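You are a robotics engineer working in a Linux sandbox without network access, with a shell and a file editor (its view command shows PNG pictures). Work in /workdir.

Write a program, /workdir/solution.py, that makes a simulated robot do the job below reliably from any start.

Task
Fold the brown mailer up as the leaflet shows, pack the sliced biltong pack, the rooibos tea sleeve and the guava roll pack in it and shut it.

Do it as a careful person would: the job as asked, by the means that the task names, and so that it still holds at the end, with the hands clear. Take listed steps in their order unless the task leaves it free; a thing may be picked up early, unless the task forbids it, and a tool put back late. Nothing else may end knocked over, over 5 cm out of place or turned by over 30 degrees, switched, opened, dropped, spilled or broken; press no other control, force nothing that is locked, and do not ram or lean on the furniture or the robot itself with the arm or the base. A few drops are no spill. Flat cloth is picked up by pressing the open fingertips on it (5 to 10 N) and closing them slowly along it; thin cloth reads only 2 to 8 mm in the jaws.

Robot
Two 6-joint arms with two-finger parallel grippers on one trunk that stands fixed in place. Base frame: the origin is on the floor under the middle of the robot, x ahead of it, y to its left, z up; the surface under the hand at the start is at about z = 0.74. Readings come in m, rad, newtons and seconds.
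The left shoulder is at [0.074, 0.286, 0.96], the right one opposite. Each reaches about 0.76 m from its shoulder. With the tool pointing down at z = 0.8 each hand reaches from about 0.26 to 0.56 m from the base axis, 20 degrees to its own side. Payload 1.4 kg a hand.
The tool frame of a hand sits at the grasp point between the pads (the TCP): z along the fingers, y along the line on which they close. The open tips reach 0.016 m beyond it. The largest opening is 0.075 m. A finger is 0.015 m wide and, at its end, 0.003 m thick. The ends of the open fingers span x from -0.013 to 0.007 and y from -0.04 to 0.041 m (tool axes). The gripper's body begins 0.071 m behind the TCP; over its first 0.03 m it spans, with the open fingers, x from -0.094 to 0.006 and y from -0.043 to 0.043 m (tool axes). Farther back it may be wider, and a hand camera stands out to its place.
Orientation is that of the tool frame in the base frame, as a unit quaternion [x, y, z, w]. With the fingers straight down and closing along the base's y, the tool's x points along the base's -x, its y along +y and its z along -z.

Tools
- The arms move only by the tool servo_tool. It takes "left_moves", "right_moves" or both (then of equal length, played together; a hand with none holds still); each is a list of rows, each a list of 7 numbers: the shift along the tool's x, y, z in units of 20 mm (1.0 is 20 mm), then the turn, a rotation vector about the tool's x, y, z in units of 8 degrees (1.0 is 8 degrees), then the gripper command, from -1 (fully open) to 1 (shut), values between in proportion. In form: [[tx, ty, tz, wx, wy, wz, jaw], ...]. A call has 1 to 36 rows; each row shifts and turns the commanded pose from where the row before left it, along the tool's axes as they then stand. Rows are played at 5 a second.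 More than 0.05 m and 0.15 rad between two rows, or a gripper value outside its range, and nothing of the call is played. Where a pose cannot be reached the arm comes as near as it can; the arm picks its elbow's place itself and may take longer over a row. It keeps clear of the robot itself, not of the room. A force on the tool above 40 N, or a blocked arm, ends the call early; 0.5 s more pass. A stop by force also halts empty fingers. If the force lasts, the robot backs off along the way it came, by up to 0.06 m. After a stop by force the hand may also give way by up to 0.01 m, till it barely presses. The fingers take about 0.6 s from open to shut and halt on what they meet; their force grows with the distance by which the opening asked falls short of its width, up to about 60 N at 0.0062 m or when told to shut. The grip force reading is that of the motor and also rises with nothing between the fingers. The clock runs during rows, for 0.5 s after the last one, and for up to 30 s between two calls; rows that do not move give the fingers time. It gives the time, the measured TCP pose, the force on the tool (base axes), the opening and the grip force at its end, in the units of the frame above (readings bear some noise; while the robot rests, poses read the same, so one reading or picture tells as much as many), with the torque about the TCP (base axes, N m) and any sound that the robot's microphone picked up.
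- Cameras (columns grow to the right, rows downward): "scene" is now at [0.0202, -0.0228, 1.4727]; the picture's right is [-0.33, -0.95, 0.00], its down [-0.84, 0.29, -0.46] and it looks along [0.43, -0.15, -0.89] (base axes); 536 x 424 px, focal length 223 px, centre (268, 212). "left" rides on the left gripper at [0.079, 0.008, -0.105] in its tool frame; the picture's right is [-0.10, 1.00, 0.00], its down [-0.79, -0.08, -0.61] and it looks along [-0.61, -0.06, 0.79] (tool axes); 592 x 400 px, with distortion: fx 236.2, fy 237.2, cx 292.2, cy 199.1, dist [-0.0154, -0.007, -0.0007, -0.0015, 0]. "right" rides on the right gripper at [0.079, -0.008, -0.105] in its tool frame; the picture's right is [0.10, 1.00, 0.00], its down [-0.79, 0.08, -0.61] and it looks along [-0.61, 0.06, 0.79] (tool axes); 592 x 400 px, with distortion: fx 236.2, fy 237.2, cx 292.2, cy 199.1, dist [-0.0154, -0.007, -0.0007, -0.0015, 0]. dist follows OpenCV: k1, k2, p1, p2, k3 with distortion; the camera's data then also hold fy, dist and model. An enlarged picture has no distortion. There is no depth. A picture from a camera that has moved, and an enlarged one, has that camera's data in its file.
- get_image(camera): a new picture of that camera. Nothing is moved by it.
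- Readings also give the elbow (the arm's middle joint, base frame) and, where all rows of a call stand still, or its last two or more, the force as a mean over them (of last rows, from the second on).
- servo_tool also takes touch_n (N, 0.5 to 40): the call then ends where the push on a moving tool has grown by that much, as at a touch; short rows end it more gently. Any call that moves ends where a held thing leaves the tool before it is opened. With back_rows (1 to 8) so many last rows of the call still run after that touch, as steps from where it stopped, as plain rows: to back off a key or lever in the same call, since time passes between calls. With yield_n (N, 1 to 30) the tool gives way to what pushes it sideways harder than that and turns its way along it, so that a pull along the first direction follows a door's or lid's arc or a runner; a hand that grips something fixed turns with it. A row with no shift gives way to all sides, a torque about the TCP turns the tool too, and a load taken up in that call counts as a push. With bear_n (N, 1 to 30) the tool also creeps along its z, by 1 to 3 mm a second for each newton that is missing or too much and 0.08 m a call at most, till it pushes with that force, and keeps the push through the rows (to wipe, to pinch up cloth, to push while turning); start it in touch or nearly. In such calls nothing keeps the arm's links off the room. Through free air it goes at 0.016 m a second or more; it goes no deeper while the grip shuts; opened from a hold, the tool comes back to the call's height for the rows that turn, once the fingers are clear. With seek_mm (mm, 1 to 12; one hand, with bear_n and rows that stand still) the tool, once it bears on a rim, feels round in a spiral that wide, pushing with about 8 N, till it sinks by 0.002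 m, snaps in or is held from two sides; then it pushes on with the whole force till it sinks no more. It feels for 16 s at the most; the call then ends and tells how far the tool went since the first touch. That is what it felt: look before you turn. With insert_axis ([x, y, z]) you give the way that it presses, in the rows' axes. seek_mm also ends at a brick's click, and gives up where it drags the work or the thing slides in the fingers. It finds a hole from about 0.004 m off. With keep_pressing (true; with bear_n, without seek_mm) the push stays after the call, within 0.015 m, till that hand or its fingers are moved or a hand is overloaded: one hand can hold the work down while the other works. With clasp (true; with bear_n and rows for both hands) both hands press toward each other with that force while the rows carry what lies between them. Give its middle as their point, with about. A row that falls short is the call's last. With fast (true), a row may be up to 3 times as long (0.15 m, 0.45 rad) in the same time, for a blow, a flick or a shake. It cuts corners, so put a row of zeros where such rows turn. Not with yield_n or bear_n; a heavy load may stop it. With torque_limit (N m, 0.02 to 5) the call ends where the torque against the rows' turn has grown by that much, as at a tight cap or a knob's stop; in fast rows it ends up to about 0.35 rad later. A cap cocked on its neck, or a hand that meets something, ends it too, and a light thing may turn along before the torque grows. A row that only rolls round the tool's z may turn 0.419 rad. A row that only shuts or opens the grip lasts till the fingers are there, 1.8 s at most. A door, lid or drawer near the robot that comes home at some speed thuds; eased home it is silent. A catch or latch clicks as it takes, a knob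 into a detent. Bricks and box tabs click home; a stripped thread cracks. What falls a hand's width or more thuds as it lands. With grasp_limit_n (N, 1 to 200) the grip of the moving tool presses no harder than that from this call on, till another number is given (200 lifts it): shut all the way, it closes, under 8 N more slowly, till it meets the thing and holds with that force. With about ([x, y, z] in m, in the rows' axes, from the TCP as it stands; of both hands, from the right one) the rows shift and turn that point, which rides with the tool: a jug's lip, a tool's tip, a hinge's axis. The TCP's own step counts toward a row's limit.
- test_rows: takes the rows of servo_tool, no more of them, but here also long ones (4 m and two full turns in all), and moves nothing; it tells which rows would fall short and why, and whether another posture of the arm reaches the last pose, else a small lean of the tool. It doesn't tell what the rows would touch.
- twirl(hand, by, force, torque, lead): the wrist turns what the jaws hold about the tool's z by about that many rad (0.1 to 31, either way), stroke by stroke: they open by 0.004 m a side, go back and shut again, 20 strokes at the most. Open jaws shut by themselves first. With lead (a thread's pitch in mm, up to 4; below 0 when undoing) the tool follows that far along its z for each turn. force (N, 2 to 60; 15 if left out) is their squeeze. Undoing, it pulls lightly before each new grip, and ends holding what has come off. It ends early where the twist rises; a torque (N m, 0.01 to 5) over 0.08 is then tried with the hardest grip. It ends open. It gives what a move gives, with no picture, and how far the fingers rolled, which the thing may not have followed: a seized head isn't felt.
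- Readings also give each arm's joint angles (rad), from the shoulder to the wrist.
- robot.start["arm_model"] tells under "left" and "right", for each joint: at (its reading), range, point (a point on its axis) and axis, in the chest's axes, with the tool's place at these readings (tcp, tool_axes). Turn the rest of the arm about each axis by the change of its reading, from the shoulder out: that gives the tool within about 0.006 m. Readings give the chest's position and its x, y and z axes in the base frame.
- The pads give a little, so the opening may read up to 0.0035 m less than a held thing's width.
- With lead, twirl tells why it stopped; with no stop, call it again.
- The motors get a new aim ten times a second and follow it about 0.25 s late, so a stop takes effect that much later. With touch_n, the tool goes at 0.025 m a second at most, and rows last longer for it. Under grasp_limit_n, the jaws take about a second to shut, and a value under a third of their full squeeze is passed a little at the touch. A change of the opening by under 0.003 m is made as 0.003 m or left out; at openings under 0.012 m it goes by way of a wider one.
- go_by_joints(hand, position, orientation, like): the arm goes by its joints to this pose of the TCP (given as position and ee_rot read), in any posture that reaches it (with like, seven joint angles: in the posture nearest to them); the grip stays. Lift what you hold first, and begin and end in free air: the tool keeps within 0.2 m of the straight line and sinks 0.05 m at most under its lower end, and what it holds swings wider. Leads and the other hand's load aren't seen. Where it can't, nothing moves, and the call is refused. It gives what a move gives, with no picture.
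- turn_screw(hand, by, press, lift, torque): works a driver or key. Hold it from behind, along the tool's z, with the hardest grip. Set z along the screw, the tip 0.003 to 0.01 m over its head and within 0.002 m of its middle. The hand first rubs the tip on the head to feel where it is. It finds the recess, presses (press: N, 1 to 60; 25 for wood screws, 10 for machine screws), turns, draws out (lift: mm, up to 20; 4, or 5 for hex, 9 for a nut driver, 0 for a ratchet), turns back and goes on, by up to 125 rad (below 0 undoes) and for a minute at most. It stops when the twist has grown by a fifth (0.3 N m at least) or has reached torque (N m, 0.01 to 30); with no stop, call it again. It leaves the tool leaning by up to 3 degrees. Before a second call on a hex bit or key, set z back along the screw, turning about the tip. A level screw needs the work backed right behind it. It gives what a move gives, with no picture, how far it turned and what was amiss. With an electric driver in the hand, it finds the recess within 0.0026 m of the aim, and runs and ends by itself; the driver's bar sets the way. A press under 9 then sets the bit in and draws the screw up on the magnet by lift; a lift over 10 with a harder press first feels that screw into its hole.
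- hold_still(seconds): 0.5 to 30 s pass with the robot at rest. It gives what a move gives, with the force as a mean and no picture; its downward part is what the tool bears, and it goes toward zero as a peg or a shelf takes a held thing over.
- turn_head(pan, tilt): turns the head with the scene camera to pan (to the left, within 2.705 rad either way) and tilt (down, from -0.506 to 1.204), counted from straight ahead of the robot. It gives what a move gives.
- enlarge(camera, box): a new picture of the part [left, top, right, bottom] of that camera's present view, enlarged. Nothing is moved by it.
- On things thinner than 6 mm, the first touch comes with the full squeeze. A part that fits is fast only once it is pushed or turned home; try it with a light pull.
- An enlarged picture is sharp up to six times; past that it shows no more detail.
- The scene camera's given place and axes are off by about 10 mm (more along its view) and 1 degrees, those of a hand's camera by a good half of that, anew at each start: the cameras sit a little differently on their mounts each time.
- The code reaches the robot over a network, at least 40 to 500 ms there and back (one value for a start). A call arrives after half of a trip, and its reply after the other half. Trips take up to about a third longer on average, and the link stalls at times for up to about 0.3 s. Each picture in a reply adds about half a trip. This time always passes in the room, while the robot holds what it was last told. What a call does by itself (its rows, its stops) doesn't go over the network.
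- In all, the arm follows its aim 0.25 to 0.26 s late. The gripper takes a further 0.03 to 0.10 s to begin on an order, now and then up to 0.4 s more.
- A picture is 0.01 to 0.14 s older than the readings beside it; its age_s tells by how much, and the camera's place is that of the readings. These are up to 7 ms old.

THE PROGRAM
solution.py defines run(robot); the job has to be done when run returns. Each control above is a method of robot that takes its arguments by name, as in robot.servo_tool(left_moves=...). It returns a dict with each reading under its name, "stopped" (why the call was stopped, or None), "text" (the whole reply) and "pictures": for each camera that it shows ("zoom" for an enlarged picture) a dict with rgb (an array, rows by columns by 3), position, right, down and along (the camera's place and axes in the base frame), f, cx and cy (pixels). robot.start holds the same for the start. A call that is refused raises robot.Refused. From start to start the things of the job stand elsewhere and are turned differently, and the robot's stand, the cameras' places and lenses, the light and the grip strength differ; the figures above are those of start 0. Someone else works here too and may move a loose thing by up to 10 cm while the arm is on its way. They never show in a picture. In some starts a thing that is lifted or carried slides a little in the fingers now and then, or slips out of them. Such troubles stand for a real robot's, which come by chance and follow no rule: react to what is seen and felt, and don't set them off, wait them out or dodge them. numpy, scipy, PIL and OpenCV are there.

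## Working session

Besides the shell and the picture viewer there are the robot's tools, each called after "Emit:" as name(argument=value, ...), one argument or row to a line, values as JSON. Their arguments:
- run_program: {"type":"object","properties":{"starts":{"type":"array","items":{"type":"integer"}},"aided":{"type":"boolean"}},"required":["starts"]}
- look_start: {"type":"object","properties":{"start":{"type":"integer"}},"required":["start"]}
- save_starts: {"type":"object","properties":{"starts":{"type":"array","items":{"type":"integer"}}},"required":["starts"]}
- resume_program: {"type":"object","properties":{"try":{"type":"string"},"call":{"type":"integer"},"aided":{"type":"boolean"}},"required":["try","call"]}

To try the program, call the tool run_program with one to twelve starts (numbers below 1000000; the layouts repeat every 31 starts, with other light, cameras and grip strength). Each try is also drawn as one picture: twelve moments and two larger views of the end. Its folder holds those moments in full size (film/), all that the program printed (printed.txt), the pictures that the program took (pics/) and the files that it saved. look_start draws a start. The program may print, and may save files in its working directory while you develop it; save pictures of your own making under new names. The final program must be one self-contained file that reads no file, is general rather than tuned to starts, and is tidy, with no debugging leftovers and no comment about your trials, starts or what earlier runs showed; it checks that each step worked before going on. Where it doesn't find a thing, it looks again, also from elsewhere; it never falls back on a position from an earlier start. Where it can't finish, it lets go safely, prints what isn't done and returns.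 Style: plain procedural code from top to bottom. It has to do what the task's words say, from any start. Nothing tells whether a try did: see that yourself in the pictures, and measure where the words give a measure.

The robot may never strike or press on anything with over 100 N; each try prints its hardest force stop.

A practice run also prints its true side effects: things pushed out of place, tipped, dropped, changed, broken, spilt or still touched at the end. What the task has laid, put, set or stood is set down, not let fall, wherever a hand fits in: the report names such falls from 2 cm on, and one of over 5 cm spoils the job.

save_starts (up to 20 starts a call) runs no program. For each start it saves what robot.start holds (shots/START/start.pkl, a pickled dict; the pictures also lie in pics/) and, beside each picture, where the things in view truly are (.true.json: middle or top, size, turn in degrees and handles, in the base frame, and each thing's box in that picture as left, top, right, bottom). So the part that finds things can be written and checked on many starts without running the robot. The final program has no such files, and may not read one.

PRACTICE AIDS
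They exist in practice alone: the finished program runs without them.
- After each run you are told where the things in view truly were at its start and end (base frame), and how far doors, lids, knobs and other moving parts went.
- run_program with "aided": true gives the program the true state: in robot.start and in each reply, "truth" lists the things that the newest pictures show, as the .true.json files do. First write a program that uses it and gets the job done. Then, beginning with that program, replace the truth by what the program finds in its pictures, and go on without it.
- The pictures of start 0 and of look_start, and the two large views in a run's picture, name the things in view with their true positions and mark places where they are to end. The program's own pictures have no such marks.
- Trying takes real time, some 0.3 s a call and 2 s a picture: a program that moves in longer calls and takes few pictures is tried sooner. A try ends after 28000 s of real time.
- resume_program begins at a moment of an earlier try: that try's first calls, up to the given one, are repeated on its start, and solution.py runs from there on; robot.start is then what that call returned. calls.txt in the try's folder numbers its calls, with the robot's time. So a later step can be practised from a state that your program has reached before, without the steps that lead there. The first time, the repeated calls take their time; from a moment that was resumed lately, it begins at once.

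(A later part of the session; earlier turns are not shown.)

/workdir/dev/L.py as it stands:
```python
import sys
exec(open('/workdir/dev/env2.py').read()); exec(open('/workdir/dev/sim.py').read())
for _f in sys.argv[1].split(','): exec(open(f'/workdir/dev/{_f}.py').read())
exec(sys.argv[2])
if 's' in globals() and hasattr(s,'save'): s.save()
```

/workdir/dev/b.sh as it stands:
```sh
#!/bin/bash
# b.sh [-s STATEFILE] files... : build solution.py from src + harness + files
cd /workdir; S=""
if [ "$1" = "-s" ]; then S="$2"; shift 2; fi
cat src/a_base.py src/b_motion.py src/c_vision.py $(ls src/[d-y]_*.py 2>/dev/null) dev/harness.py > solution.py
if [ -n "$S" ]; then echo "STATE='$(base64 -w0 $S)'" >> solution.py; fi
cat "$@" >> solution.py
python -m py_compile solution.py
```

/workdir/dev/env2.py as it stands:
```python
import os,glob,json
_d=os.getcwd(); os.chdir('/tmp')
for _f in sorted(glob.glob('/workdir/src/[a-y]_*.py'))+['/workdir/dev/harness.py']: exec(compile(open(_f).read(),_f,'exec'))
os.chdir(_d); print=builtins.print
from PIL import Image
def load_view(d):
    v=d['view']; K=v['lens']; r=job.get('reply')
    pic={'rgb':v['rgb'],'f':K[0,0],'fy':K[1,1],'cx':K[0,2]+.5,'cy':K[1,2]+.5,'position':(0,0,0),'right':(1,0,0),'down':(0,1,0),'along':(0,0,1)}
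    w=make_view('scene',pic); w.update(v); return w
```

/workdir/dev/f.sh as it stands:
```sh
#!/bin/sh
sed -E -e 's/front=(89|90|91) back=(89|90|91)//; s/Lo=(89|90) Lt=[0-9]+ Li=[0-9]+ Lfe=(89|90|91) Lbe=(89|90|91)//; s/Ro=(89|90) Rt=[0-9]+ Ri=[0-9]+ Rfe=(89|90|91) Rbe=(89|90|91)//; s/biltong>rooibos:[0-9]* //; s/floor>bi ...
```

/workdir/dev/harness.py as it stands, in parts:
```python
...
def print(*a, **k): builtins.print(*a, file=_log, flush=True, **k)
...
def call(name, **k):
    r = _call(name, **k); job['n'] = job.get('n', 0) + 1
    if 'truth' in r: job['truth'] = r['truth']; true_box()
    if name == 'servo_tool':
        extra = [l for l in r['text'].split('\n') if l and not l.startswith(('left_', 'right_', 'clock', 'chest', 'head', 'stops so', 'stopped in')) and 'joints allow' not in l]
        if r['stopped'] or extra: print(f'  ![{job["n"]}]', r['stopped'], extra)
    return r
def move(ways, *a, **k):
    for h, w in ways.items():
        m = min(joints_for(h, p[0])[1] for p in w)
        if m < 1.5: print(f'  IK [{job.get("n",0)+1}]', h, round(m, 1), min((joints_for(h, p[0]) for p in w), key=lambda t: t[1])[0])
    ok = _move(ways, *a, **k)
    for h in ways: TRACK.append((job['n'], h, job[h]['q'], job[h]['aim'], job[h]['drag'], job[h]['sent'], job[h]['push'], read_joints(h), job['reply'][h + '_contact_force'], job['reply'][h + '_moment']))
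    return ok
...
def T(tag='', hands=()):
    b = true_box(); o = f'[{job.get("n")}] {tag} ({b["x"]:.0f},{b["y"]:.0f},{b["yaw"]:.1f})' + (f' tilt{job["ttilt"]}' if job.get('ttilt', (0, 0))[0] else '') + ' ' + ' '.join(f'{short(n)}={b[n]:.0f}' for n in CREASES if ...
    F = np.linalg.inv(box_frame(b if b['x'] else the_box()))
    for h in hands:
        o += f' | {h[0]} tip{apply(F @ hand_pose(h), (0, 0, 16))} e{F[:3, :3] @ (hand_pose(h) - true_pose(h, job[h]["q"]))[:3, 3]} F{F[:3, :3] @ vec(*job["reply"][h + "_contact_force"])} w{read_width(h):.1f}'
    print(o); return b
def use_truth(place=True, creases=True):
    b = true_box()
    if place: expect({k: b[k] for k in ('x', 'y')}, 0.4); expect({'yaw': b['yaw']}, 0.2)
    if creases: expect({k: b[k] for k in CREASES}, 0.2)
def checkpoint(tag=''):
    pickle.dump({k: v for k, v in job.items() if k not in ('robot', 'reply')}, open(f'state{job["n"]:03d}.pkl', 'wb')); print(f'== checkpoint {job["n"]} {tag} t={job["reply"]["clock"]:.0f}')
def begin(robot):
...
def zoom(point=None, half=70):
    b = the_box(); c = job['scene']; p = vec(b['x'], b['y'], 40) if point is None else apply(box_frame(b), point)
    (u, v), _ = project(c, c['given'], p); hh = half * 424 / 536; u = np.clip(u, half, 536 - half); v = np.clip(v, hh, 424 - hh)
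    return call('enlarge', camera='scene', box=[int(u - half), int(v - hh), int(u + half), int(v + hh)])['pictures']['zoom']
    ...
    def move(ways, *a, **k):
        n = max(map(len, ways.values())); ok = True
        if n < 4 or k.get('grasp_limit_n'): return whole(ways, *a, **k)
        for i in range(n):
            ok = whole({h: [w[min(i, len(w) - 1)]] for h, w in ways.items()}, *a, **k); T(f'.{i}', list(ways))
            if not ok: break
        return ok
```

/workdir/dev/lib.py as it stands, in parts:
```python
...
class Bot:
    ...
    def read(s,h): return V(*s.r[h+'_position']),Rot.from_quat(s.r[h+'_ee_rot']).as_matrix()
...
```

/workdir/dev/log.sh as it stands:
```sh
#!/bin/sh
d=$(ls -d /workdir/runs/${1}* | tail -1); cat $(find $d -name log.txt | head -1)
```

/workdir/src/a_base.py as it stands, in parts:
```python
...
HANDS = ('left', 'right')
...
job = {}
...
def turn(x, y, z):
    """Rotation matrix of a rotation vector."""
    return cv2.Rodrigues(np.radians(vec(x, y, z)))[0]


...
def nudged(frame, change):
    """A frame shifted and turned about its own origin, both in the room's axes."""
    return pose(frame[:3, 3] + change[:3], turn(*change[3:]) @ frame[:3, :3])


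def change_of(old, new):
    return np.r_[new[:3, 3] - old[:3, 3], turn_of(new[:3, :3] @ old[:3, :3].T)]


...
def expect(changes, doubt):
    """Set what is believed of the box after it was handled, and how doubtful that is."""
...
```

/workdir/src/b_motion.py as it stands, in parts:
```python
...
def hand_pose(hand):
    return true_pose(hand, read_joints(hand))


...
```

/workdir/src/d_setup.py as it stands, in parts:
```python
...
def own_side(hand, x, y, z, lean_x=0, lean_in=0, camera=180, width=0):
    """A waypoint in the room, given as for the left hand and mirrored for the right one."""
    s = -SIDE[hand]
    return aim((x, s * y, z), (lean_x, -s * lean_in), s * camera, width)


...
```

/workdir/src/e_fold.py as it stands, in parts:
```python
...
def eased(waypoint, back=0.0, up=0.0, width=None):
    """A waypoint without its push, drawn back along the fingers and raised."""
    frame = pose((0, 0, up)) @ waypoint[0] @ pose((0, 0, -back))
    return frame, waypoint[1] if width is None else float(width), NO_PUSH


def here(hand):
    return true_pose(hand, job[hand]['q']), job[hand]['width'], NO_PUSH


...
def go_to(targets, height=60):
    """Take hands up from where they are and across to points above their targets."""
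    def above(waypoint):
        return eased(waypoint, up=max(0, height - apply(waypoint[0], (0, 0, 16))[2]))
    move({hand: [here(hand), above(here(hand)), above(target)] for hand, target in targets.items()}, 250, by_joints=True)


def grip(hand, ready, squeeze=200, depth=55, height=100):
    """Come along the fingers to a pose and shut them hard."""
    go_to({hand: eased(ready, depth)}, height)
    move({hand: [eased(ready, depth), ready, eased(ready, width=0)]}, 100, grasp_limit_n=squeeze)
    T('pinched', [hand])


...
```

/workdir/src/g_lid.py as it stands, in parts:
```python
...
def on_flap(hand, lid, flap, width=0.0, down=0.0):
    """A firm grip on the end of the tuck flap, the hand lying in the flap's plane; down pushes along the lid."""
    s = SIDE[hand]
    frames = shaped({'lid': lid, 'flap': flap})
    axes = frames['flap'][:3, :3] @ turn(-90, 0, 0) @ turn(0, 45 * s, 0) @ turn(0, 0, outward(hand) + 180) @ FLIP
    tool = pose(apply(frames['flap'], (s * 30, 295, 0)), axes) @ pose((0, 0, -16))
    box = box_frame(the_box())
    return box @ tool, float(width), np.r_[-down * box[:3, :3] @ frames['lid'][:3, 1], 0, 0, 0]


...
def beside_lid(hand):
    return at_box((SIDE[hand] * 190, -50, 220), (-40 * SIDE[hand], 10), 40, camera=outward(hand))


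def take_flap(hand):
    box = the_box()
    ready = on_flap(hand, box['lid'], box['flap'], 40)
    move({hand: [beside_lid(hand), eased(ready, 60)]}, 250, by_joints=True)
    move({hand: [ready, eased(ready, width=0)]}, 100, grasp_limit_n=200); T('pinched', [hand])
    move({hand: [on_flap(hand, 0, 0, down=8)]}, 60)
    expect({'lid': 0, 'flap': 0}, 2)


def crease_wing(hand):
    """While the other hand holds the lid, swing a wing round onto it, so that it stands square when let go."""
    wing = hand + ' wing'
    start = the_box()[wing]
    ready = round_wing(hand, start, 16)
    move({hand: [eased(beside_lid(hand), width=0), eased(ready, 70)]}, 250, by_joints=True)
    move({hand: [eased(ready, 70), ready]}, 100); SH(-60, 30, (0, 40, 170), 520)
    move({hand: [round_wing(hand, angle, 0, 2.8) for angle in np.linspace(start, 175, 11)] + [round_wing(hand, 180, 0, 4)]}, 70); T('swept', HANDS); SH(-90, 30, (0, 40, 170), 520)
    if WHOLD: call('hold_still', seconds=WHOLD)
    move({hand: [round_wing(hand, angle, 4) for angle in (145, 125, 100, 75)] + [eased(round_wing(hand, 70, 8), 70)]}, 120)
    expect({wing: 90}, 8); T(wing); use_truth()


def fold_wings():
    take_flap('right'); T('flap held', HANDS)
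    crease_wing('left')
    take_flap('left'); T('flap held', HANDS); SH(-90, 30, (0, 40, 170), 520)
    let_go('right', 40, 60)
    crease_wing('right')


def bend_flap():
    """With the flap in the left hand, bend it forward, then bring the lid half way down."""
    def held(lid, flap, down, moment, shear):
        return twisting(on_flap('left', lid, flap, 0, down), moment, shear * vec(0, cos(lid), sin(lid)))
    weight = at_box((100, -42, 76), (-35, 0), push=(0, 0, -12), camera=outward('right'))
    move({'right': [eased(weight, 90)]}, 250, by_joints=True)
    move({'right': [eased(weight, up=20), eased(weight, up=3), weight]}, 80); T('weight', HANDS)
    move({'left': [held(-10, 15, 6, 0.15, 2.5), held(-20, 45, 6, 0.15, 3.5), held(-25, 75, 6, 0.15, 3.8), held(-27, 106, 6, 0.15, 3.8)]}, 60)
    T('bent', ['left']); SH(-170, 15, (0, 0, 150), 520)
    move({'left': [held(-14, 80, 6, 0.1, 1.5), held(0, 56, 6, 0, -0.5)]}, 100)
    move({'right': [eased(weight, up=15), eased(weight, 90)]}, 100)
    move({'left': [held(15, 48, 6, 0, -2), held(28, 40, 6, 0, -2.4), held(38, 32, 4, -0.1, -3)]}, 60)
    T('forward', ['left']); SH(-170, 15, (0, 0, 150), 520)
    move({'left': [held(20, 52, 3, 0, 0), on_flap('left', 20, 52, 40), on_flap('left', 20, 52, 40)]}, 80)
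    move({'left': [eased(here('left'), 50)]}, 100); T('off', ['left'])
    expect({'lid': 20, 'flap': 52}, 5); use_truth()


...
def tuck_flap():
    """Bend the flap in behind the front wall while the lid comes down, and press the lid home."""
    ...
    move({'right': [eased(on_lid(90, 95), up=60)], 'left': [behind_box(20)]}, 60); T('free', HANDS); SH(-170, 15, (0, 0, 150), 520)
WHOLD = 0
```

```bash
cd /workdir; python - <<'E'
import re
p='src/g_lid.py'; s=open(p).read()
s=s.replace("turn(0, 45 * s, 0)","turn(0, 58 * s, 0)").replace("(s * 30, 295, 0)","(s * 42, 293, 0)")
s=s.replace("""    move({hand: [beside_lid(hand), eased(ready, 60)]}, 250, by_joints=True)
    move({hand: [ready, eased(ready, width=0)]}, 100, grasp_limit_n=200); T('pinched', [hand])
""","""    move({hand: [beside_lid(hand), eased(ready, 55)]}, 250, by_joints=True)
    pinch(hand, ready)
""").replace("WHOLD = 0","WHOLD = 20")
open(p,'w').write(s)
p='src/e_fold.py'; s=open(p).read()
s=s.replace('''def grip(hand, ready, squeeze=200, depth=55, height=100):
    """Come along the fingers to a pose and shut them hard."""
    go_to({hand: eased(ready, depth)}, height)
    move({hand: [eased(ready, depth), ready, eased(ready, width=0)]}, 100, grasp_limit_n=squeeze)
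    T('pinched', [hand])
''','''def settle(hand, waypoint):
    """Go to a waypoint and, if the hand comes to rest off it, aim beyond it; gives what was aimed at."""
    aimed = waypoint
    move({hand: [aimed]}, 100)
    for _ in range(2):
        miss = change_of(hand_pose(hand), waypoint[0])
        if not 3 < np.linalg.norm(miss[:3]) < 15:
            break
        print('   settle', miss)
        aimed = (nudged(aimed[0], 0.7 * miss),) + aimed[1:]
        move({hand: [aimed]}, 100)
    return aimed


def pinch(hand, ready):
    move({hand: [eased(settle(hand, ready), width=0)]}, 100, grasp_limit_n=200)
    T('pinched', [hand])


def grip(hand, ready, depth=55, height=100):
    """Come along the fingers to a pose and shut them hard."""
    go_to({hand: eased(ready, depth)}, height)
    move({hand: [eased(ready, depth)]}, 100)
    pinch(hand, ready)
''')
open(p,'w').write(s)
E
time python dev/L.py g2 "job['quiet']=0; WHOLD=0; s=tray(x=398); job['quiet']=0; fold_wings(); bend_flap(); tuck_flap()" | dev/f.sh | cut -c1-260
```

```text
[3] pinched (398,-0,-89.9) | r tip[ 40.7 60.8 231.7] e[-1.4 -0.6 -1.2] F[0.3 0.8 2.5] w3.0
 R:pad>flap:58 
[4] flap held (398,-0,-89.9) | l tip[-330.1 -67.5 190. ] e[0. 0. 0.] F[-0. 0. 0.] w75.0 | r tip[ 40.7 60.7 231.6] e[-1.4 -0.7 -1.3] F[-0.2 0.3 9.8] w3.0
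 R:pad>flap:58 
[7] swept (400,1,-91.4) tilt(1, 1) flap=4 Lw=173 | l tip[-55.6 58.2 146.7] e[-10.3 4.4 -0.1] F[-4. -9.4 0.9] w-0.1 | r tip[ 41. 67.4 230.3] e[-0.2 7.1 -2.4] F[-1.5 -1.5 7.7] w3.1
 L:pad>Lwing:2 L:tip>Lwing:8 R:pad>flap:58 
[8] left wing (399,-0,-90.8) Lw=93 
 L:tip>Lwing:4 R:pad>flap:58 
[11] pinched (399,-0,-90.7) Lw=90 | l tip[-40.6 60.4 231.6] e[ 1.4 -0.9 -1.3] F[-0.3 0.8 2.5] w3.0
 L:pad>flap:58 R:pad>flap:58 
[12] flap held (399,-0,-90.7) Lw=90 | l tip[-40.5 60.2 231.5] e[ 1.4 -0.1 -1.4] F[ 0.2 8. 12.6] w3.0 | r tip[ 40.9 60.1 229.7] e[-0.3 -0.4 -3.1] F[-0.6 -0.2 9.2] w3.0
 L:pad>flap:58 R:pad>flap:58 
[16] swept (401,-1,-89.5) tilt(1, 1) flap=4 Lw=89 Rw=173 | l tip[-41. 67.4 229.9] e[ 0.6 7.9 -2.9] F[1.8 2.4 8.6] w3.1 | r tip[ 54.9 58.1 146.8] e[10. 4.5 0.1] F[ 4. -9.3 0.9] w-0.1
 L:pad>flap:59 R:pad>flap:13 R:pad>Rwing:3 R:tip>Rwing:7 
[17] right wing (400,-0,-90.0) Lw=89 Rw=93
 L:pad>flap:58 R:tip>Rwing:4 
[19] weight (400,-0,-90.1) Lw=89 Rw=90 | l tip[-40.7 60.5 229.3] e[ 0.9 0.7 -3.5] F[0.9 3.1 9.9] w3.0 | r tip[105.1 -43.9 74.3] e[ 4.7 -2. -1.5] F[ 1.6 -0. 15.7] w-0.0
 L:pad>flap:58 R:pad>Rtop:7 R:tip>Rtop:7 
[20] bent (405,-1,-92.6) lid=-17 flap=98 Lw=92 Rw=89 | l tip[-40.8 63.1 194.1] e[ 4.3 -6.7 5.7] F[-3.1 -6.2 16.2] w3.0
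 L:finger>Lwing:17 L:pad>flap:74 R:pad>Router:2 R:pad>Rtop:8 R:tip>Router:11 R:tip>Rtop:13 
[23] forward (403,1,-91.8) lid=43 flap=26 Lw=90 Rw=90 | l tip[-41.4 -53.4 173.8] e[-2. 0. -7.2] F[ 0.2 2.6 10.9] w3.0
 L:finger>Lwing:11 L:pad>flap:69 R:body>Rwing:9 R:pad>Router:2 R:tip>Router:8 
[25] off (403,1,-91.8) lid=20 flap=49 Lw=89 Rw=90 | l tip[-81.7 -47.8 206.3] e[-0. -0. -0.] F[ 4.2 5.1 -7.2] w40.0
 L:pad>flap:58 
[26] over (403,1,-91.8) lid=20 flap=49 Lw=89 Rw=89 | l tip[-170.4 82.8 74.3] e[-0.4 -2. -5.7] F[ 1.2 -4.2 -1.4] w0.0 | r tip[-36.1 4.5 230.6] e[-1.1 -1.3 -3.6] F[ 4.8 -7.3 -4.8] w73.1
[27] half (403,1,-91.8) lid=36 flap=75 Lw=89 Rw=89 | l tip[-170.4 82.9 74.3] e[-0.4 -2. -5.7] F[ 1.2 -4.2 -1.3] w0.0 | r tip[-34.3 -23.1 150.1] e[ 0.7 -0.7 1.7] F[-3.7 5.3 3.7] w73.8
 R:pad>flap:3 R:tip>flap:1 
[28] stop (403,1,-91.8) lid=36 flap=76 Lw=89 Rw=89 | l tip[-36. 66.2 45.2] e[ 2. -0.7 0.2] F[ 0.7 10.8 -0.9] w-0.0 | r tip[-34.5 -22.8 150.1] e[ 0.6 -0.4 1.7] F[-3.7 5.2 3.6] w73.8
 R:pad>flap:3 
[29] pushed (403,1,-91.8) lid=45 flap=109 Lw=89 Rw=89 | l tip[-36.1 66. 45.3] e[ 1.9 -0.9 0.3] F[0.5 3.5 1.4] w-0.1 | r tip[-35.4 -12.9 119.8] e[-0.3 -2.2 5.4] F[-2.7 1.4 5.7] w62.9
 L:tip>back:2 R:pad>flap:6 R:pad>lid:6 
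[30] edge (403,1,-91.8) lid=55 flap=111 Lw=89 Rw=89 | l tip[-36.1 66. 45.3] e[ 1.9 -0.9 0.3] F[0.5 3.5 1.4] w-0.1 | r tip[-35.6 -18.3 106.1] e[-0.6 -1.9 4.3] F[-2.6 0.2 6.1] w62.6
 L:tip>back:2 R:pad>flap:6 R:pad>lid:5 
[31] in (403,1,-91.9) lid=75 flap=100 Lw=89 Rw=89 | l tip[-36.3 66.1 45.6] e[ 1.8 -0.6 0.6] F[0.3 3.3 1.4] w-0.1 | r tip[-35.5 -27.7 84.2] e[-0.5 -4.2 -1. ] F[ 0.3 -3. 8.9] w63.6
 front>flap:3 L:tip>back:4 R:pad>flap:7 R:pad>lid:10 R:tip>front:6 
[32] opened (401,1,-91.7) lid=79 flap=98 Lw=89 Rw=89 | l tip[-38.3 79. 44.8] e[-0.3 0. -0.2] F[ -0.2 -12.5 0.7] w0.0 | r tip[-33.3 -40.2 80. ] e[1.9 6.3 0.7] F[-4. 6.1 1.4] w75.1
 front>flap:5 L:tip>back:7 R:pad>flap:8 R:pad>lid:6 R:tip>front:7 
[33] shut (401,1,-91.6) lid=92 flap=87 Lw=89 Rw=89 | l tip[-38.2 79.6 44.8] e[-0.3 0.1 -0.2] F[ -0.2 -12.4 0.7] w0.0 | r tip[-32.5 -61.5 64. ] e[ 2.7 5.7 -2.1] F[-0.5 1.3 10.4] w75.1
 floor>flap:6 front>flap:5 R:pad>lid:10 
[34] free (401,1,-91.6) lid=92 flap=87 Lw=89 Rw=89 | l tip[-38. 89.6 44.8] e[-0.2 -0. -0.2] F[ -0.3 -14.7 0.5] w-0.0 | r tip[-34.8 -65.3 128. ] e[0.6 2.1 1.8] F[ 0.3 0.3 -2.5] w75.0
 floor>flap:6 front>flap:2 R:pad>lid:9 
real	0m15.105s
user	0m15.236s
sys	0m0.056s
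```

```bash
cd /workdir; sed -i 's/turn(0, 58 \* s, 0)/turn(0, 53 * s, 0)/; s/(s \* 42, 293, 0)/(s * 36, 296, 0)/' src/g_lid.py
python dev/L.py g2 "job['quiet']=0; WHOLD=0; s=lid_state(398); job['quiet']=0;  bend_flap()" | dev/f.sh | cut -c1-260
cat > dev/h6.py <<'E'
def run(robot):
    begin(robot); use_truth()
    fold_wings(); checkpoint()
    bend_flap(); checkpoint()
    tuck_flap()
    move({h: [own_side(h, 300, 230, 160)] for h in HANDS}, 200, by_joints=True); T('away')
    call('hold_still', seconds=10); T('later')
    zoom((0,0,40),50)
E
dev/b.sh -s runs/056_start29/state120.pkl dev/h6.py
```

```text
[3] pinched (398,0,-90.1) Lw=93 Rw=93 | l tip[-34.8 60.5 234.1] e[ 1.3 -0.6 -1.8] F[-0.2 1. 2.4] w3.0
 L:pad>flap:57 
[6] weight (398,0,-90.1) Lw=93 Rw=93 | l tip[-34.8 60.2 233.5] e[ 1.2 -1. -2.4] F[ 0.2 -0.4 9.2] w3.0 | r tip[105.1 -43.9 74.3] e[ 4.7 -2. -1.5] F[ 1.6 -0.1 15.8] w-0.0
 L:pad>flap:57 R:pad>Rtop:7 R:tip>Rtop:7 
[7] bent (398,0,-90.1) lid=-25 flap=105 Lw=93 Rw=93 | l tip[-34.8 73. 189.6] e[ 1.1 -0.9 0.8] F[-0.2 0.3 10.7] w3.0
 L:pad>flap:57 R:pad>Rtop:6 R:tip>Rtop:6 
[10] forward (398,0,-90.1) lid=39 flap=31 Lw=93 Rw=93 | l tip[-35.1 -52. 180.1] e[ 0.6 -0.2 -2.4] F[ 0.7 2. 11.1] w3.0
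 L:pad>flap:57 R:pad>Rtop:6 R:tip>Rtop:6 
 LIMIT 12 {'left': (np.float64(3.8), array([-34.5, -10.2, 171.2, -59.5, -19.7, -79.6]))}
[12] off (398,0,-90.2) lid=18 flap=53 Lw=93 Rw=93 | l tip[-75.5 -48.3 208.5] e[-0. -0. -0.1] F[ 5.3 4.8 -6.9] w40.0
 L:pad>flap:57 
```

Emit:
resume_program(
  try="056_start29",
  call=120,
  aided=true,
)

```text
start 29: the program ran to its end; ended at 436 s after 42 calls; force stops 0; side effects: home parcel lid is still touched; home parcel right dust is still touched; home parcel right side is still touched; home parcel flap is still touched; picture: runs/060_start29/film.png
truly, at the start (base frame, m): brown mailer middle [0.405, -0.014, 0.741], turned -89.0 degrees; sliced biltong pack middle [0.619, 0.365, 0.748], turned -82.0 degrees; brown mailer inside top [0.409, -0.014, 0.743], turned -89.0 degrees; rooibos tea sleeve middle [0.627, -0.298, 0.749], turned 152.0 degrees; guava roll pack middle [0.371, -0.407, 0.748], turned -63.0 degrees; brown mailer left front ear middle [0.306, 0.111, 0.741], turned to -0.0 degrees (shut 90.0, open 0.0); brown mailer left outer wall middle [0.402, 0.126, 0.741], turned to 0.0 degrees (shut 90.0, open 0.0); brown mailer left wall top middle [0.401, 0.165, 0.741], turned to 0.0 degrees (shut 90.0, open 0.0); brown mailer right front ear middle [0.312, -0.144, 0.741], turned to -0.0 degrees (shut 90.0, open 0.0); brown mailer front wall middle [0.308, -0.017, 0.741], turned to 0.0 degrees (shut 90.0, open 0.0); brown mailer left inner wall middle [0.4, 0.205, 0.741], turned to 0.0 degrees (shut 90.0, open 0.0); brown mailer right outer wall middle [0.409, -0.154, 0.741], turned to -0.0 degrees (shut 90.0, open 0.0); brown mailer right wall top middle [0.41, -0.194, 0.741],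 turned to 0.0 degrees (shut 90.0, open 0.0); brown mailer left back ear middle [0.499, 0.116, 0.741], turned to 0.0 degrees (shut 90.0, open 0.0); brown mailer right inner wall middle [0.411, -0.233, 0.741], turned to 0.0 degrees (shut 90.0, open 0.0); brown mailer back wall middle [0.504, -0.012, 0.741], turned to -0.0 degrees (shut 90.0, open 0.0)
truly, at the end (base frame, m): brown mailer middle [0.267, -0.214, 0.761], turned 173.0 degrees; sliced biltong pack middle [0.619, 0.365, 0.748], turned -82.0 degrees; brown mailer inside top [0.267, -0.218, 0.762], turned 173.0 degrees; rooibos tea sleeve middle [0.627, -0.298, 0.749], turned 152.0 degrees; guava roll pack middle [0.371, -0.407, 0.748], turned -63.0 degrees; brown mailer tuck flap middle [0.3, -0.218, 0.966], turned to -5.4 degrees (shut 90.0, open 0.0); brown mailer lid middle [0.282, -0.254, 0.883], turned to 29.1 degrees (shut 90.0, open 0.0); brown mailer left lid wing middle [0.367, -0.241, 0.857], turned to 103.0 degrees (shut 90.0, open 0.0); brown mailer left wall top middle [0.376, -0.232, 0.817], turned to 89.5 degrees (shut 90.0, open 0.0); brown mailer left inner wall middle [0.367, -0.229, 0.782], turned to 89.9 degrees (shut 90.0, open 0.0); brown mailer left outer wall middle [0.374, -0.23, 0.78], turned to 89.6 degrees (shut 90.0, open 0.0); brown mailer front wall middle [0.281, -0.156, 0.799], turned to 90.0 degrees (shut 90.0, open 0.0); brown mailer back wall middle [0.265, -0.278, 0.794], turned to 90.0 degrees (shut 90.0, open 0.0); brown mailer right lid wing middle [0.165, -0.24, 0.902], turned to -1.1 degrees (shut 90.0, open 0.0); brown mailer right wall top middle [0.18, -0.206, 0.848], turned to 91.7 degrees (shut 90.0, open 0.0); brown mailer right inner wall middle [0.178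, -0.205, 0.812], turned to 87.8 degrees (shut 90.0, open 0.0)
truly, parts that move: brown mailer left front ear turns from 90 (shut) to 0 (open) degrees: -0 at the start, -0 to -0 on the way, -0 at the end; brown mailer left outer wall turns from 90 (shut) to 0 (open) degrees: 0 at the start, 0 to 90.3 on the way, 89.6 at the end; brown mailer left wall top turns from 90 (shut) to 0 (open) degrees: 0 at the start, 0 to 93.5 on the way, 89.5 at the end; brown mailer right front ear turns from 90 (shut) to 0 (open) degrees: -0 at the start, -0 to 89.6 on the way, 89.6 at the end; brown mailer front wall turns from 90 (shut) to 0 (open) degrees: 0 at the start, 0 to 90 on the way, 90 at the end; brown mailer left inner wall turns from 90 (shut) to 0 (open) degrees: 0 at the start, 0 to 89.9 on the way, 89.9 at the end; brown mailer right outer wall turns from 90 (shut) to 0 (open) degrees: -0 at the start, -0 to 89.6 on the way, 89.6 at the end; brown mailer right wall top turns from 90 (shut) to 0 (open) degrees: 0 at the start, 0 to 93.1 on the way, 91.7 at the end
```

```bash
cd /workdir; dev/log.sh 060 | dev/f.sh | cut -c1-260
```

```text
 settle [ 0.2 2.3 -3.6 -0.4 0.9 0.3]
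[124] pinched (398,0,-92.0) flap=-2 | r tip[ 38.4 67.6 234.4] e[ 3. -1.9 1.1] F[ 1.1 -1.4 0.3] w2.1
[125] flap held (398,0,-92.2) tilt(1, 1) | l tip[-220.7 -111.7 165.9] e[ 5.2 -4.8 5.9] F[ 0.8 2.1 -0.4] w0.0 | r tip[ 40.2 68.3 232.2] e[ 3.4 1.8 -3.5] F[ 0.8 -0.2 4.8] w2.1
[128] swept (395,-1,-92.8) tilt(7, 8) lid=3 flap=5 Lw=172 | l tip[-47.4 67.7 153.7] e[-2.1 4.9 6.7] F[-1.6 -5.5 -2. ] w0.0 | r tip[ 37.5 77.4 232.7] e[ 2.4 7.2 -3. ] F[-1. 1.8 3.8] w2.1
[130] left wing (397,0,-92.8) tilt(6, 7) lid=3 flap=5 Lw=104 
 settle [ 3.5 -1.2 -6.5 0. 0. -0.5]
 settle [ 2.7 0.4 -5.5 0.4 -0.2 -0.2]
[135] pinched (396,0,-93.3) tilt(6, 7) lid=2 flap=5 Lw=104 | l tip[-35.4 53. 231.7] e[ 0.7 -2.4 4.8] F[-0.7 -2.1 0.1] w0.0
[136] flap held (396,0,-93.0) tilt(6, 7) lid=2 flap=5 Lw=104 | l tip[-48.2 49.8 202.9] e[-10.9 -12. -31.9] F[-0.4 -4.2 -0.5] w0.0 | r tip[ 39.5 76.5 232.1] e[ 3.7 7.2 -3.6] F[-0.3 0.6 5.8] w2.1
[140] swept (422,72,-110.6) Lw=103 | l tip[ 15.5 34.4 203.2] e[ -6.8 -14.3 -31.5] F[ 0.8 -2.6 -0.7] w0.0 | r tip[ 99.5 88.5 162.3] e[-0.9 17.5 14.7] F[ 1.4 -1. 0.8] w0.0
[142] right wing (415,62,-124.1) lid=2 Lw=103 Rw=2
== checkpoint 142 t=385
[144] weight (415,62,-124.1) lid=2 Lw=103 Rw=2 | l tip[ -6.2 38.2 203.6] e[ -4.2 -14.6 -31.2] F[ 0.7 -3. -0.7] w0.0 | r tip[141.2 -47.6 39.4] e[ 39.2 -5.7 -35.5] F[-0.6 0.8 1. ] w0.0
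 IK [145] left -23.7 [ -17.4 59.6 26.2 111. -48.7 -116.6]
[145] bent (442,54,-136.0) lid=7 Lw=104 | l tip[-36. 33.1 167. ] e[ 0.6 -5.8 -21.2] F[0.1 0.2 2.4] w0.0
 IK [146] left -14.2 [ -9.7 19.5 107.6 33.2 -67.2 -129.9]
 IK [148] left -36.6 [ -1.4 14.4 132.3 23.1 -76.1 -152.4]
[148] forward (442,55,-135.6) Lw=103 | l tip[ 3. -106.9 140.2] e[ 5.6 -9.8 -18.2] F[-0.4 0.1 1.2] w0.0
 IK [149] left -20.2 [ -4.6 14.3 130.9 6.7 -76.1 -136. ]
 IK [150] left -49.3 [ 4.7 23.2 114.5 61.9 -76.7 -165.1]
[150] off (442,55,-136.0) Lw=103 | l tip[ -22.3 -117.1 180. ] e[4.5 0.2 4.6] F[ 2.9 -0.6 1.1] w40.0
== checkpoint 150 t=406
 IK [151] left -86.4 [ -11.9 77.7 26.2 112.1 -31.7 -134.4]
 IK [151] right -27.3 [28.3 52.7 26.3 79.4 13.4 11.3]
[151] over (442,54,-135.7) Lw=103 | l tip[-113.3 -8.1 15.2] e[-1.4 3.1 10.2] F[ 4. -4.8 0.5] w0.0 | r tip[ 31.9 80.8 206.5] e[ 4.7 0.7 -4.7] F[-4.3 2.1 0.9] w72.5
 IK [152] right -21.8 [28.3 54.6 26.3 77.5 13.4 11.3]
[152] half (440,57,-135.5) lid=21 flap=5 Lw=105 | l tip[-113.9 -3.5 14.3] e[-2.7 3.7 9.3] F[-1.2 -1.9 0.7] w0.0 | r tip[-33. -8.5 173.4] e[ 2.8 10.3 24.8] F[ 7.4 -1.4 4.9] w72.5
 IK [153] left -78.0 [ -21.2 80.8 26.2 116.4 -34. -128.7]
 ![153] None ['left hand out of reach, approached as far as the arm can: row 4 (row 4: the arm would meet the other arm; short by 0.017 m and 0.035 rad)']
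[153] stop (427,27,-133.2) tilt(1, 2) lid=25 flap=3 Lw=116 | l tip[-112.9 1.9 5.2] e[-38.6 0.6 20.3] F[-4.1 -2.1 3.1] w0.0 | r tip[-59.8 -16.6 168.6] e[ 7.2 11.7 20.3] F[ 6.6 -0.9 4.7] w72.5
 IK [154] left -63.7 [ -22.4 82.2 26.2 114.3 -34.8 -127.6]
 ![154] None ['left hand out of reach, approached as far as the arm can: row 1 (row 1: the arm would meet the other arm; short by 0.043 m and 0.087 rad)']
[154] pushed (427,27,-133.2) tilt(1, 2) lid=25 flap=3 Lw=116 | l tip[-112.9 1.9 5.2] e[-46.9 10.1 42.2] F[-4.9 -1.4 2.9] w0.0 | r tip[-59.4 -14.5 168.3] e[ 7.5 13. 23. ] F[ 1.7 -0.9 8.6] w72.5
 ![155] None ['right hand out of reach, approached as far as the arm can: row 7 (row 7: the arm would meet the other arm; short by 0.006 m and 0.035 rad)']
[155] edge (442,14,-131.6) tilt(1, 2) lid=40 flap=-2 Lw=118 | l tip[-112.6 -14.3 5.1] e[-46.6 11.8 42. ] F[-5.9 -1.3 1.8] w0.0 | r tip[-57.1 -29.2 146.1] e[10. 12.3 34.7] F[ 9.7 -4.1 12.5] w66.0
 ![156] None ['right hand out of reach, approached as far as the arm can: row 1 (row 1: the arm would meet the other arm; short by 0.013 m and 0.07 rad)']
[156] in (442,13,-131.5) tilt(1, 2) lid=41 flap=-2 Lw=118 | l tip[-113.3 -14.8 5.1] e[-46.6 11.9 42. ] F[-5.2 -0.5 1.5] w0.0 | r tip[-58. -29.8 145.8] e[ 9.9 13.4 38.9] F[ 8.8 -3.4 11.8] w66.0
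 IK [157] left -68.2 [ -22.8 82.2 26.2 114.1 -35.1 -127.3]
 ![157] None ['right hand out of reach, approached as far as the arm can: row 1 (row 1: the arm would meet the other arm; short by 0.008 m and 0.035 rad)']
[157] opened (443,13,-131.6) tilt(1, 2) lid=41 flap=-2 Lw=118 | l tip[-111.6 -15.8 4. ] e[-53.4 19.6 57.3] F[-8.6 -2.7 9.2] w0.0 | r tip[-57.2 -30.7 145. ] e[10.2 16.3 42.4] F[ 6.1 -3.7 11.3] w66.0
 ![158] None ['right hand out of reach, approached as far as the arm can: row 1 (row 1: the arm would meet the other arm; short by 0.024 m and 0.07 rad)']
[158] shut (446,9,-131.3) tilt(1, 2) lid=44 flap=-4 Lw=119 | l tip[-112.4 -20.3 3.9] e[-53. 19.7 57.2] F[-7. -3.4 9.8] w0.0 | r tip[-58.1 -35.7 140. ] e[11.2 24.2 43.2] F[ 5.9 -3.6 10.5] w69.2
 IK [159] left -72.7 [ -23.1 82.2 26.2 113.9 -35.3 -126.9]
 ![159] None ['left hand out of reach, approached as far as the arm can: row 1 (row 1: the arm would meet the other arm; short by 0.023 m and 0.052 rad)', 'right hand out of reach, approached as far as the arm can: row 1 (row 1: the arm would meet the other ar
[159] free (447,10,-131.3) tilt(1, 2) lid=45 flap=-3 Lw=119 | l tip[-110.2 -20. 3.2] e[-60.5 25.1 67.2] F[-11.5 -0.9 14.7] w0.0 | r tip[-56.6 -36.1 138.4] e[11.8 32. 35.8] F[ 6. -2.9 10.7] w69.2
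[160] away (268,-213,171.9) tilt(11, 22) lid=29 flap=-6 Lw=103 
[161] later (267,-214,172.4) tilt(10, 20) lid=29 flap=-6 Lw=103 
```

```bash
cd /workdir; python - <<'E'
p='src/g_lid.py'; s=open(p).read()
s=s.replace("WHOLD = 20","WHOLD = 3")
s=s.replace("expect({wing: 90}, 8); T(wing); use_truth()","expect({wing: 94}, 8); T(wing)")
s=s.replace("""    crease_wing('left')
    take_flap('left'); T""","""    crease_wing('left')
    stand_square('right')
    take_flap('left'); T""")
s=s.replace("""    crease_wing('right')
""","""    crease_wing('right')
    stand_square('left')
""")
s=s.replace('''def fold_wings():''','''def stand_square(hand):
    """Bring the lid forward and upright again, so that a box that has tipped back stands on its floor."""
    move({hand: [on_flap(hand, 10, 0, down=4), on_flap(hand, 0, 0, down=6)]}, 60); T('square', [hand])


def fold_wings():''')
s=s.replace("expect({'lid': 20, 'flap': 52}, 5); use_truth()","expect({'lid': 20, 'flap': 52}, 5); checkpoint(); use_truth()")
open(p,'w').write(s)
E
cat > dev/h6.py <<'E'
def run(robot):
    begin(robot); use_truth()
    fold_wings(); checkpoint()
    if job['ttilt'][0]>2 or job['tbox']['right wing']<80: return
    bend_flap()
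    tuck_flap()
    move({h: [eased(here(h), up=80)] for h in HANDS}, 200); T('away')
    call('hold_still', seconds=10); T('later')
    zoom((0,0,40),50)
E
dev/b.sh -s runs/056_start29/state120.pkl dev/h6.py
```

```text
(no output)
```

Emit:
resume_program(
  try="056_start29",
  call=120,
  aided=true,
)

```text
start 29: the program ran to its end; ended at 405 s after 43 calls; force stops 0; side effects: none; picture: runs/061_start29/film.png
truly, at the start (base frame, m): brown mailer middle [0.405, -0.014, 0.741], turned -89.0 degrees; sliced biltong pack middle [0.619, 0.365, 0.748], turned -82.0 degrees; brown mailer inside top [0.409, -0.014, 0.743], turned -89.0 degrees; rooibos tea sleeve middle [0.627, -0.298, 0.749], turned 152.0 degrees; guava roll pack middle [0.371, -0.407, 0.748], turned -63.0 degrees; brown mailer left front ear middle [0.306, 0.111, 0.741], turned to -0.0 degrees (shut 90.0, open 0.0); brown mailer left outer wall middle [0.402, 0.126, 0.741], turned to 0.0 degrees (shut 90.0, open 0.0); brown mailer left wall top middle [0.401, 0.165, 0.741], turned to 0.0 degrees (shut 90.0, open 0.0); brown mailer right front ear middle [0.312, -0.144, 0.741], turned to -0.0 degrees (shut 90.0, open 0.0); brown mailer front wall middle [0.308, -0.017, 0.741], turned to 0.0 degrees (shut 90.0, open 0.0); brown mailer left inner wall middle [0.4, 0.205, 0.741], turned to 0.0 degrees (shut 90.0, open 0.0); brown mailer right outer wall middle [0.409, -0.154, 0.741], turned to -0.0 degrees (shut 90.0, open 0.0); brown mailer right wall top middle [0.41, -0.194, 0.741], turned to 0.0 degrees (shut 90.0, open 0.0); brown mailer left back ear middle [0.499, 0.116, 0.741], turned to 0.0 degrees (shut 90.0, open 0.0); brown mailer right inner wall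 middle [0.411, -0.233, 0.741], turned to 0.0 degrees (shut 90.0, open 0.0); brown mailer back wall middle [0.504, -0.012, 0.741], turned to -0.0 degrees (shut 90.0, open 0.0)
truly, at the end (base frame, m): brown mailer middle [0.352, -0.004, 0.741], turned -89.0 degrees; sliced biltong pack middle [0.619, 0.365, 0.748], turned -82.0 degrees; brown mailer inside top [0.356, -0.004, 0.743], turned -89.0 degrees; rooibos tea sleeve middle [0.627, -0.298, 0.749], turned 152.0 degrees; guava roll pack middle [0.371, -0.407, 0.748], turned -63.0 degrees; brown mailer back wall middle [0.413, -0.003, 0.778], turned to 91.0 degrees (shut 90.0, open 0.0); brown mailer lid middle [0.356, -0.004, 0.836], turned to 67.4 degrees (shut 90.0, open 0.0); brown mailer tuck flap middle [0.297, -0.004, 0.826], turned to 103.7 degrees (shut 90.0, open 0.0); brown mailer left wall top middle [0.351, 0.096, 0.814], turned to 93.1 degrees (shut 90.0, open 0.0); brown mailer left lid wing middle [0.346, 0.084, 0.811], turned to 98.6 degrees (shut 90.0, open 0.0); brown mailer left inner wall middle [0.351, 0.093, 0.778], turned to 86.4 degrees (shut 90.0, open 0.0); brown mailer left outer wall middle [0.351, 0.1, 0.778], turned to 89.6 degrees (shut 90.0, open 0.0); brown mailer front wall middle [0.289, -0.005, 0.778], turned to 88.1 degrees (shut 90.0, open 0.0); brown mailer right lid wing middle [0.347, -0.091, 0.811], turned to 99.5 degrees (shut 90.0, open 0.0); brown mailer left front ear middle [0.316, 0.096, 0.778], turned to 89.5 degrees (shut 90.0, open 0.0); brown mailer right wall top middle [0.353, -0.104, 0.814], turned to 92.5 degrees (shut 90.0, open 0.0)
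truly, parts that move: brown mailer left front ear turns from 90 (shut) to 0 (open) degrees: -0 at the start, -0 to 89.5 on the way, 89.5 at the end; brown mailer left outer wall turns from 90 (shut) to 0 (open) degrees: 0 at the start, 0 to 89.6 on the way, 89.6 at the end; brown mailer left wall top turns from 90 (shut) to 0 (open) degrees: 0 at the start, 0 to 93.5 on the way, 93.1 at the end; brown mailer right front ear turns from 90 (shut) to 0 (open) degrees: -0 at the start, -0 to 90 on the way, 89.5 at the end; brown mailer front wall turns from 90 (shut) to 0 (open) degrees: 0 at the start, 0 to 90 on the way, 88.1 at the end; brown mailer left inner wall turns from 90 (shut) to 0 (open) degrees: 0 at the start, 0 to 86.4 on the way, 86.4 at the end; brown mailer right outer wall turns from 90 (shut) to 0 (open) degrees: -0 at the start, -0 to 90.3 on the way, 89.6 at the end; brown mailer right wall top turns from 90 (shut) to 0 (open) degrees: 0 at the start, 0 to 93.1 on the way, 92.5 at the end
```

```bash
cd /workdir; dev/log.sh 061 | dev/f.sh | cut -c1-260
```

```text
 settle [ 0.5 3.4 -4.8 -0.5 0.7 0.3]
[124] pinched (398,0,-92.2) | r tip[ 37.4 68.4 236.7] e[ 3.1 -1.6 4.2] F[1.2 0. 0.8] w2.1
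[125] flap held (398,0,-92.2) tilt(1, 2) flap=2 | l tip[-220.7 -111.5 165.9] e[ 5.2 -4.7 5.9] F[ 0.8 2. -0.5] w0.0 | r tip[ 39.5 69.8 235. ] e[ 2.7 3.2 -0.8] F[-0.8 3.3 8.1] w2.1
[128] swept (394,0,-92.3) tilt(7, 8) lid=3 flap=6 Lw=172 | l tip[-45.9 68.2 153.6] e[-2.2 4.1 6.6] F[-0.7 -6. -1.4] w0.0 | r tip[ 38.5 77.7 234.6] e[ 2. 6.8 -1.2] F[-0.9 1.5 3.5] w2.1
[130] left wing (394,0,-92.2) tilt(6, 7) lid=3 flap=6 Lw=99 
[131] square (394,0,-92.2) tilt(3, 3) flap=2 Lw=99 | r tip[ 39.1 72.5 235.1] e[ 2.5 2. -0.7] F[ 0.2 -3.4 4.3] w2.1
 settle [ 1.2 -0. -8.1 0.3 0.8 -0.2]
[135] pinched (394,0,-92.2) tilt(2, 3) Lw=99 | l tip[-34.9 70.3 235.2] e[ 0.5 -0.5 5. ] F[-0.7 -2.2 0.4] w2.1
[136] flap held (394,0,-92.2) tilt(2, 3) Lw=99 | l tip[-35.4 69.9 233.3] e[ 0.1 -0.1 -2.5] F[-1.7 2.9 10.4] w2.1 | r tip[ 39.3 72.4 235.5] e[ 2.7 1.9 -0.4] F[-1.5 0.3 5. ] w2.1
[140] swept (392,-1,-90.9) tilt(8, 10) lid=4 flap=5 Lw=99 Rw=172 | l tip[-34.4 78.3 232.4] e[ 0.6 5.1 -3.3] F[-0.3 2.3 5.5] w2.1 | r tip[ 50.9 69.1 150.6] e[5.7 3.6 3.5] F[ 0.8 -4. -0.5] w0.0
[142] right wing (391,-2,-91.0) tilt(6, 7) lid=3 flap=4 Lw=99 Rw=100
[143] square (391,-1,-92.0) tilt(2, 2) Lw=99 Rw=100 | l tip[-36.1 69.9 233.8] e[ 0.2 -3.2 -1.9] F[-2. -3. 2.6] w2.1
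== checkpoint 143 t=355
[145] weight (391,-1,-91.4) lid=-2 Lw=99 Rw=100 | l tip[-35.5 70. 233.7] e[ 0.1 -3.3 -2. ] F[-0.1 -3. 2.6] w2.1 | r tip[104.3 -40.4 73.5] e[ 4.7 -4.4 -2.4] F[ 3.4 -1.3 16.8] w0.0
[146] bent (394,-1,-92.7) front=90 back=85 lid=-20 flap=104 Lw=99 Rw=100 | l tip[-36.5 76.6 189.3] e[ 0.7 -4.7 0.9] F[-3.1 -2. 7.9] w2.1
[149] forward (390,-2,-92.0) lid=28 flap=42 Lw=99 Rw=100 | l tip[-36.8 -39.9 191. ] e[0.7 0. 5.9] F[-0.1 0.9 6.2] w2.1
[151] off (391,-2,-92.0) lid=11 flap=53 Lw=99 Rw=100 | l tip[-72.3 -39.9 219.3] e[ 4.9 -2.8 8.2] F[ 2.3 0.6 -1.3] w40.0
== checkpoint 151 t=373
 IK [152] right -5.7 [34. 52.9 26.3 92.9 29.3 48.8]
[152] over (392,-2,-91.9) lid=10 flap=53 Lw=99 Rw=100 | l tip[-165.4 83.5 82.5] e[ 4.4 -1. 2.6] F[ 2.2 -2.7 -0.4] w0.0 | r tip[-28.9 18.4 207.1] e[ 5.6 -5.7 -3.8] F[ 2.3 -3.5 -2.2] w73.6
 IK [153] right -2.8 [34. 53.6 29.2 89.4 29.3 48.8]
[153] half (392,-3,-92.4) lid=26 flap=87 Lw=99 Rw=100 | l tip[-167.1 82.2 82.5] e[ 4.4 -0.8 2.6] F[ 0.1 -2.5 1. ] w0.0 | r tip[-33.6 -13.8 156.1] e[2.3 8.7 7.3] F[0.1 2. 1.6] w73.6
[154] stop (391,-3,-92.4) lid=26 flap=88 Lw=99 Rw=100 | l tip[-39.4 66.5 47.5] e[-0. -0.3 2.5] F[ 0.1 5.2 -1.3] w0.0 | r tip[-33.5 -12.8 155.5] e[2.5 8.7 6.6] F[-0.7 2.1 2. ] w73.6
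[155] pushed (392,-3,-91.9) lid=36 flap=114 Lw=99 Rw=100 | l tip[-39. 62.7 49.7] e[-0.2 -3.3 4.7] F[-0.9 1.5 1. ] w0.0 | r tip[-34.5 -4. 126.4] e[ 1.7 6.7 11.6] F[ 0.3 -0.4 6.4] w61.4
[156] edge (392,-3,-91.7) lid=45 flap=114 Lw=99 Rw=100 | l tip[-38.7 63. 49.6] e[-0.1 -3.2 4.6] F[-0.9 1.1 1.4] w0.0 | r tip[-33.8 -11.6 114.9] e[ 2.4 4.8 12.6] F[ 0.8 -2.6 7.8] w61.4
[157] in (394,-3,-90.9) lid=69 flap=108 Lw=99 Rw=100 | l tip[-37.5 63.3 49.6] e[ 0.1 -1.4 4.5] F[-2.4 -0.1 1. ] w0.0 | r tip[-33.7 -22.4 87. ] e[2.6 2.5 1.3] F[-0.3 -1.7 5.3] w63.4
[158] opened (382,2,-90.8) tilt(1, 2) front=88 back=91 lid=68 flap=104 Lw=99 Rw=100 | l tip[-31.3 87.3 51.8] e[1.1 0.4 6.8] F[-0. -3.6 0.5] w0.0 | r tip[-34.5 -27.7 86.7] e[-2.1 10.5 6.8] F[-0.3 4.1 3.5] w74.9
[159] shut (374,5,-91.4) tilt(3, 3) front=88 back=91 lid=68 flap=104 Lw=99 Rw=100 | l tip[-29.4 95.2 51.8] e[1.2 0.5 6.8] F[-1.3 -2.9 0. ] w0.0 | r tip[-30.9 -28.4 86.8] e[-1.5 22.6 19.7] F[ 7. 0.3 19.1] w74.6
[160] free (352,-4,-89.4) front=88 back=91 lid=67 flap=104 Lw=99 Rw=100 | l tip[-33. 127. 51.2] e[ 2.6 -0.8 6.2] F[-0.1 -3.5 0. ] w0.0 | r tip[-39.3 -31.4 126.5] e[ 0.6 -2.1 -0.1] F[ 0.1 0.2 -1.2] w74.9
[161] away (352,-4,-89.4) front=88 back=91 lid=67 flap=104 Lw=99 Rw=100
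[162] later (352,-4,-89.4) front=88 back=91 lid=67 flap=104 Lw=99 Rw=100
```

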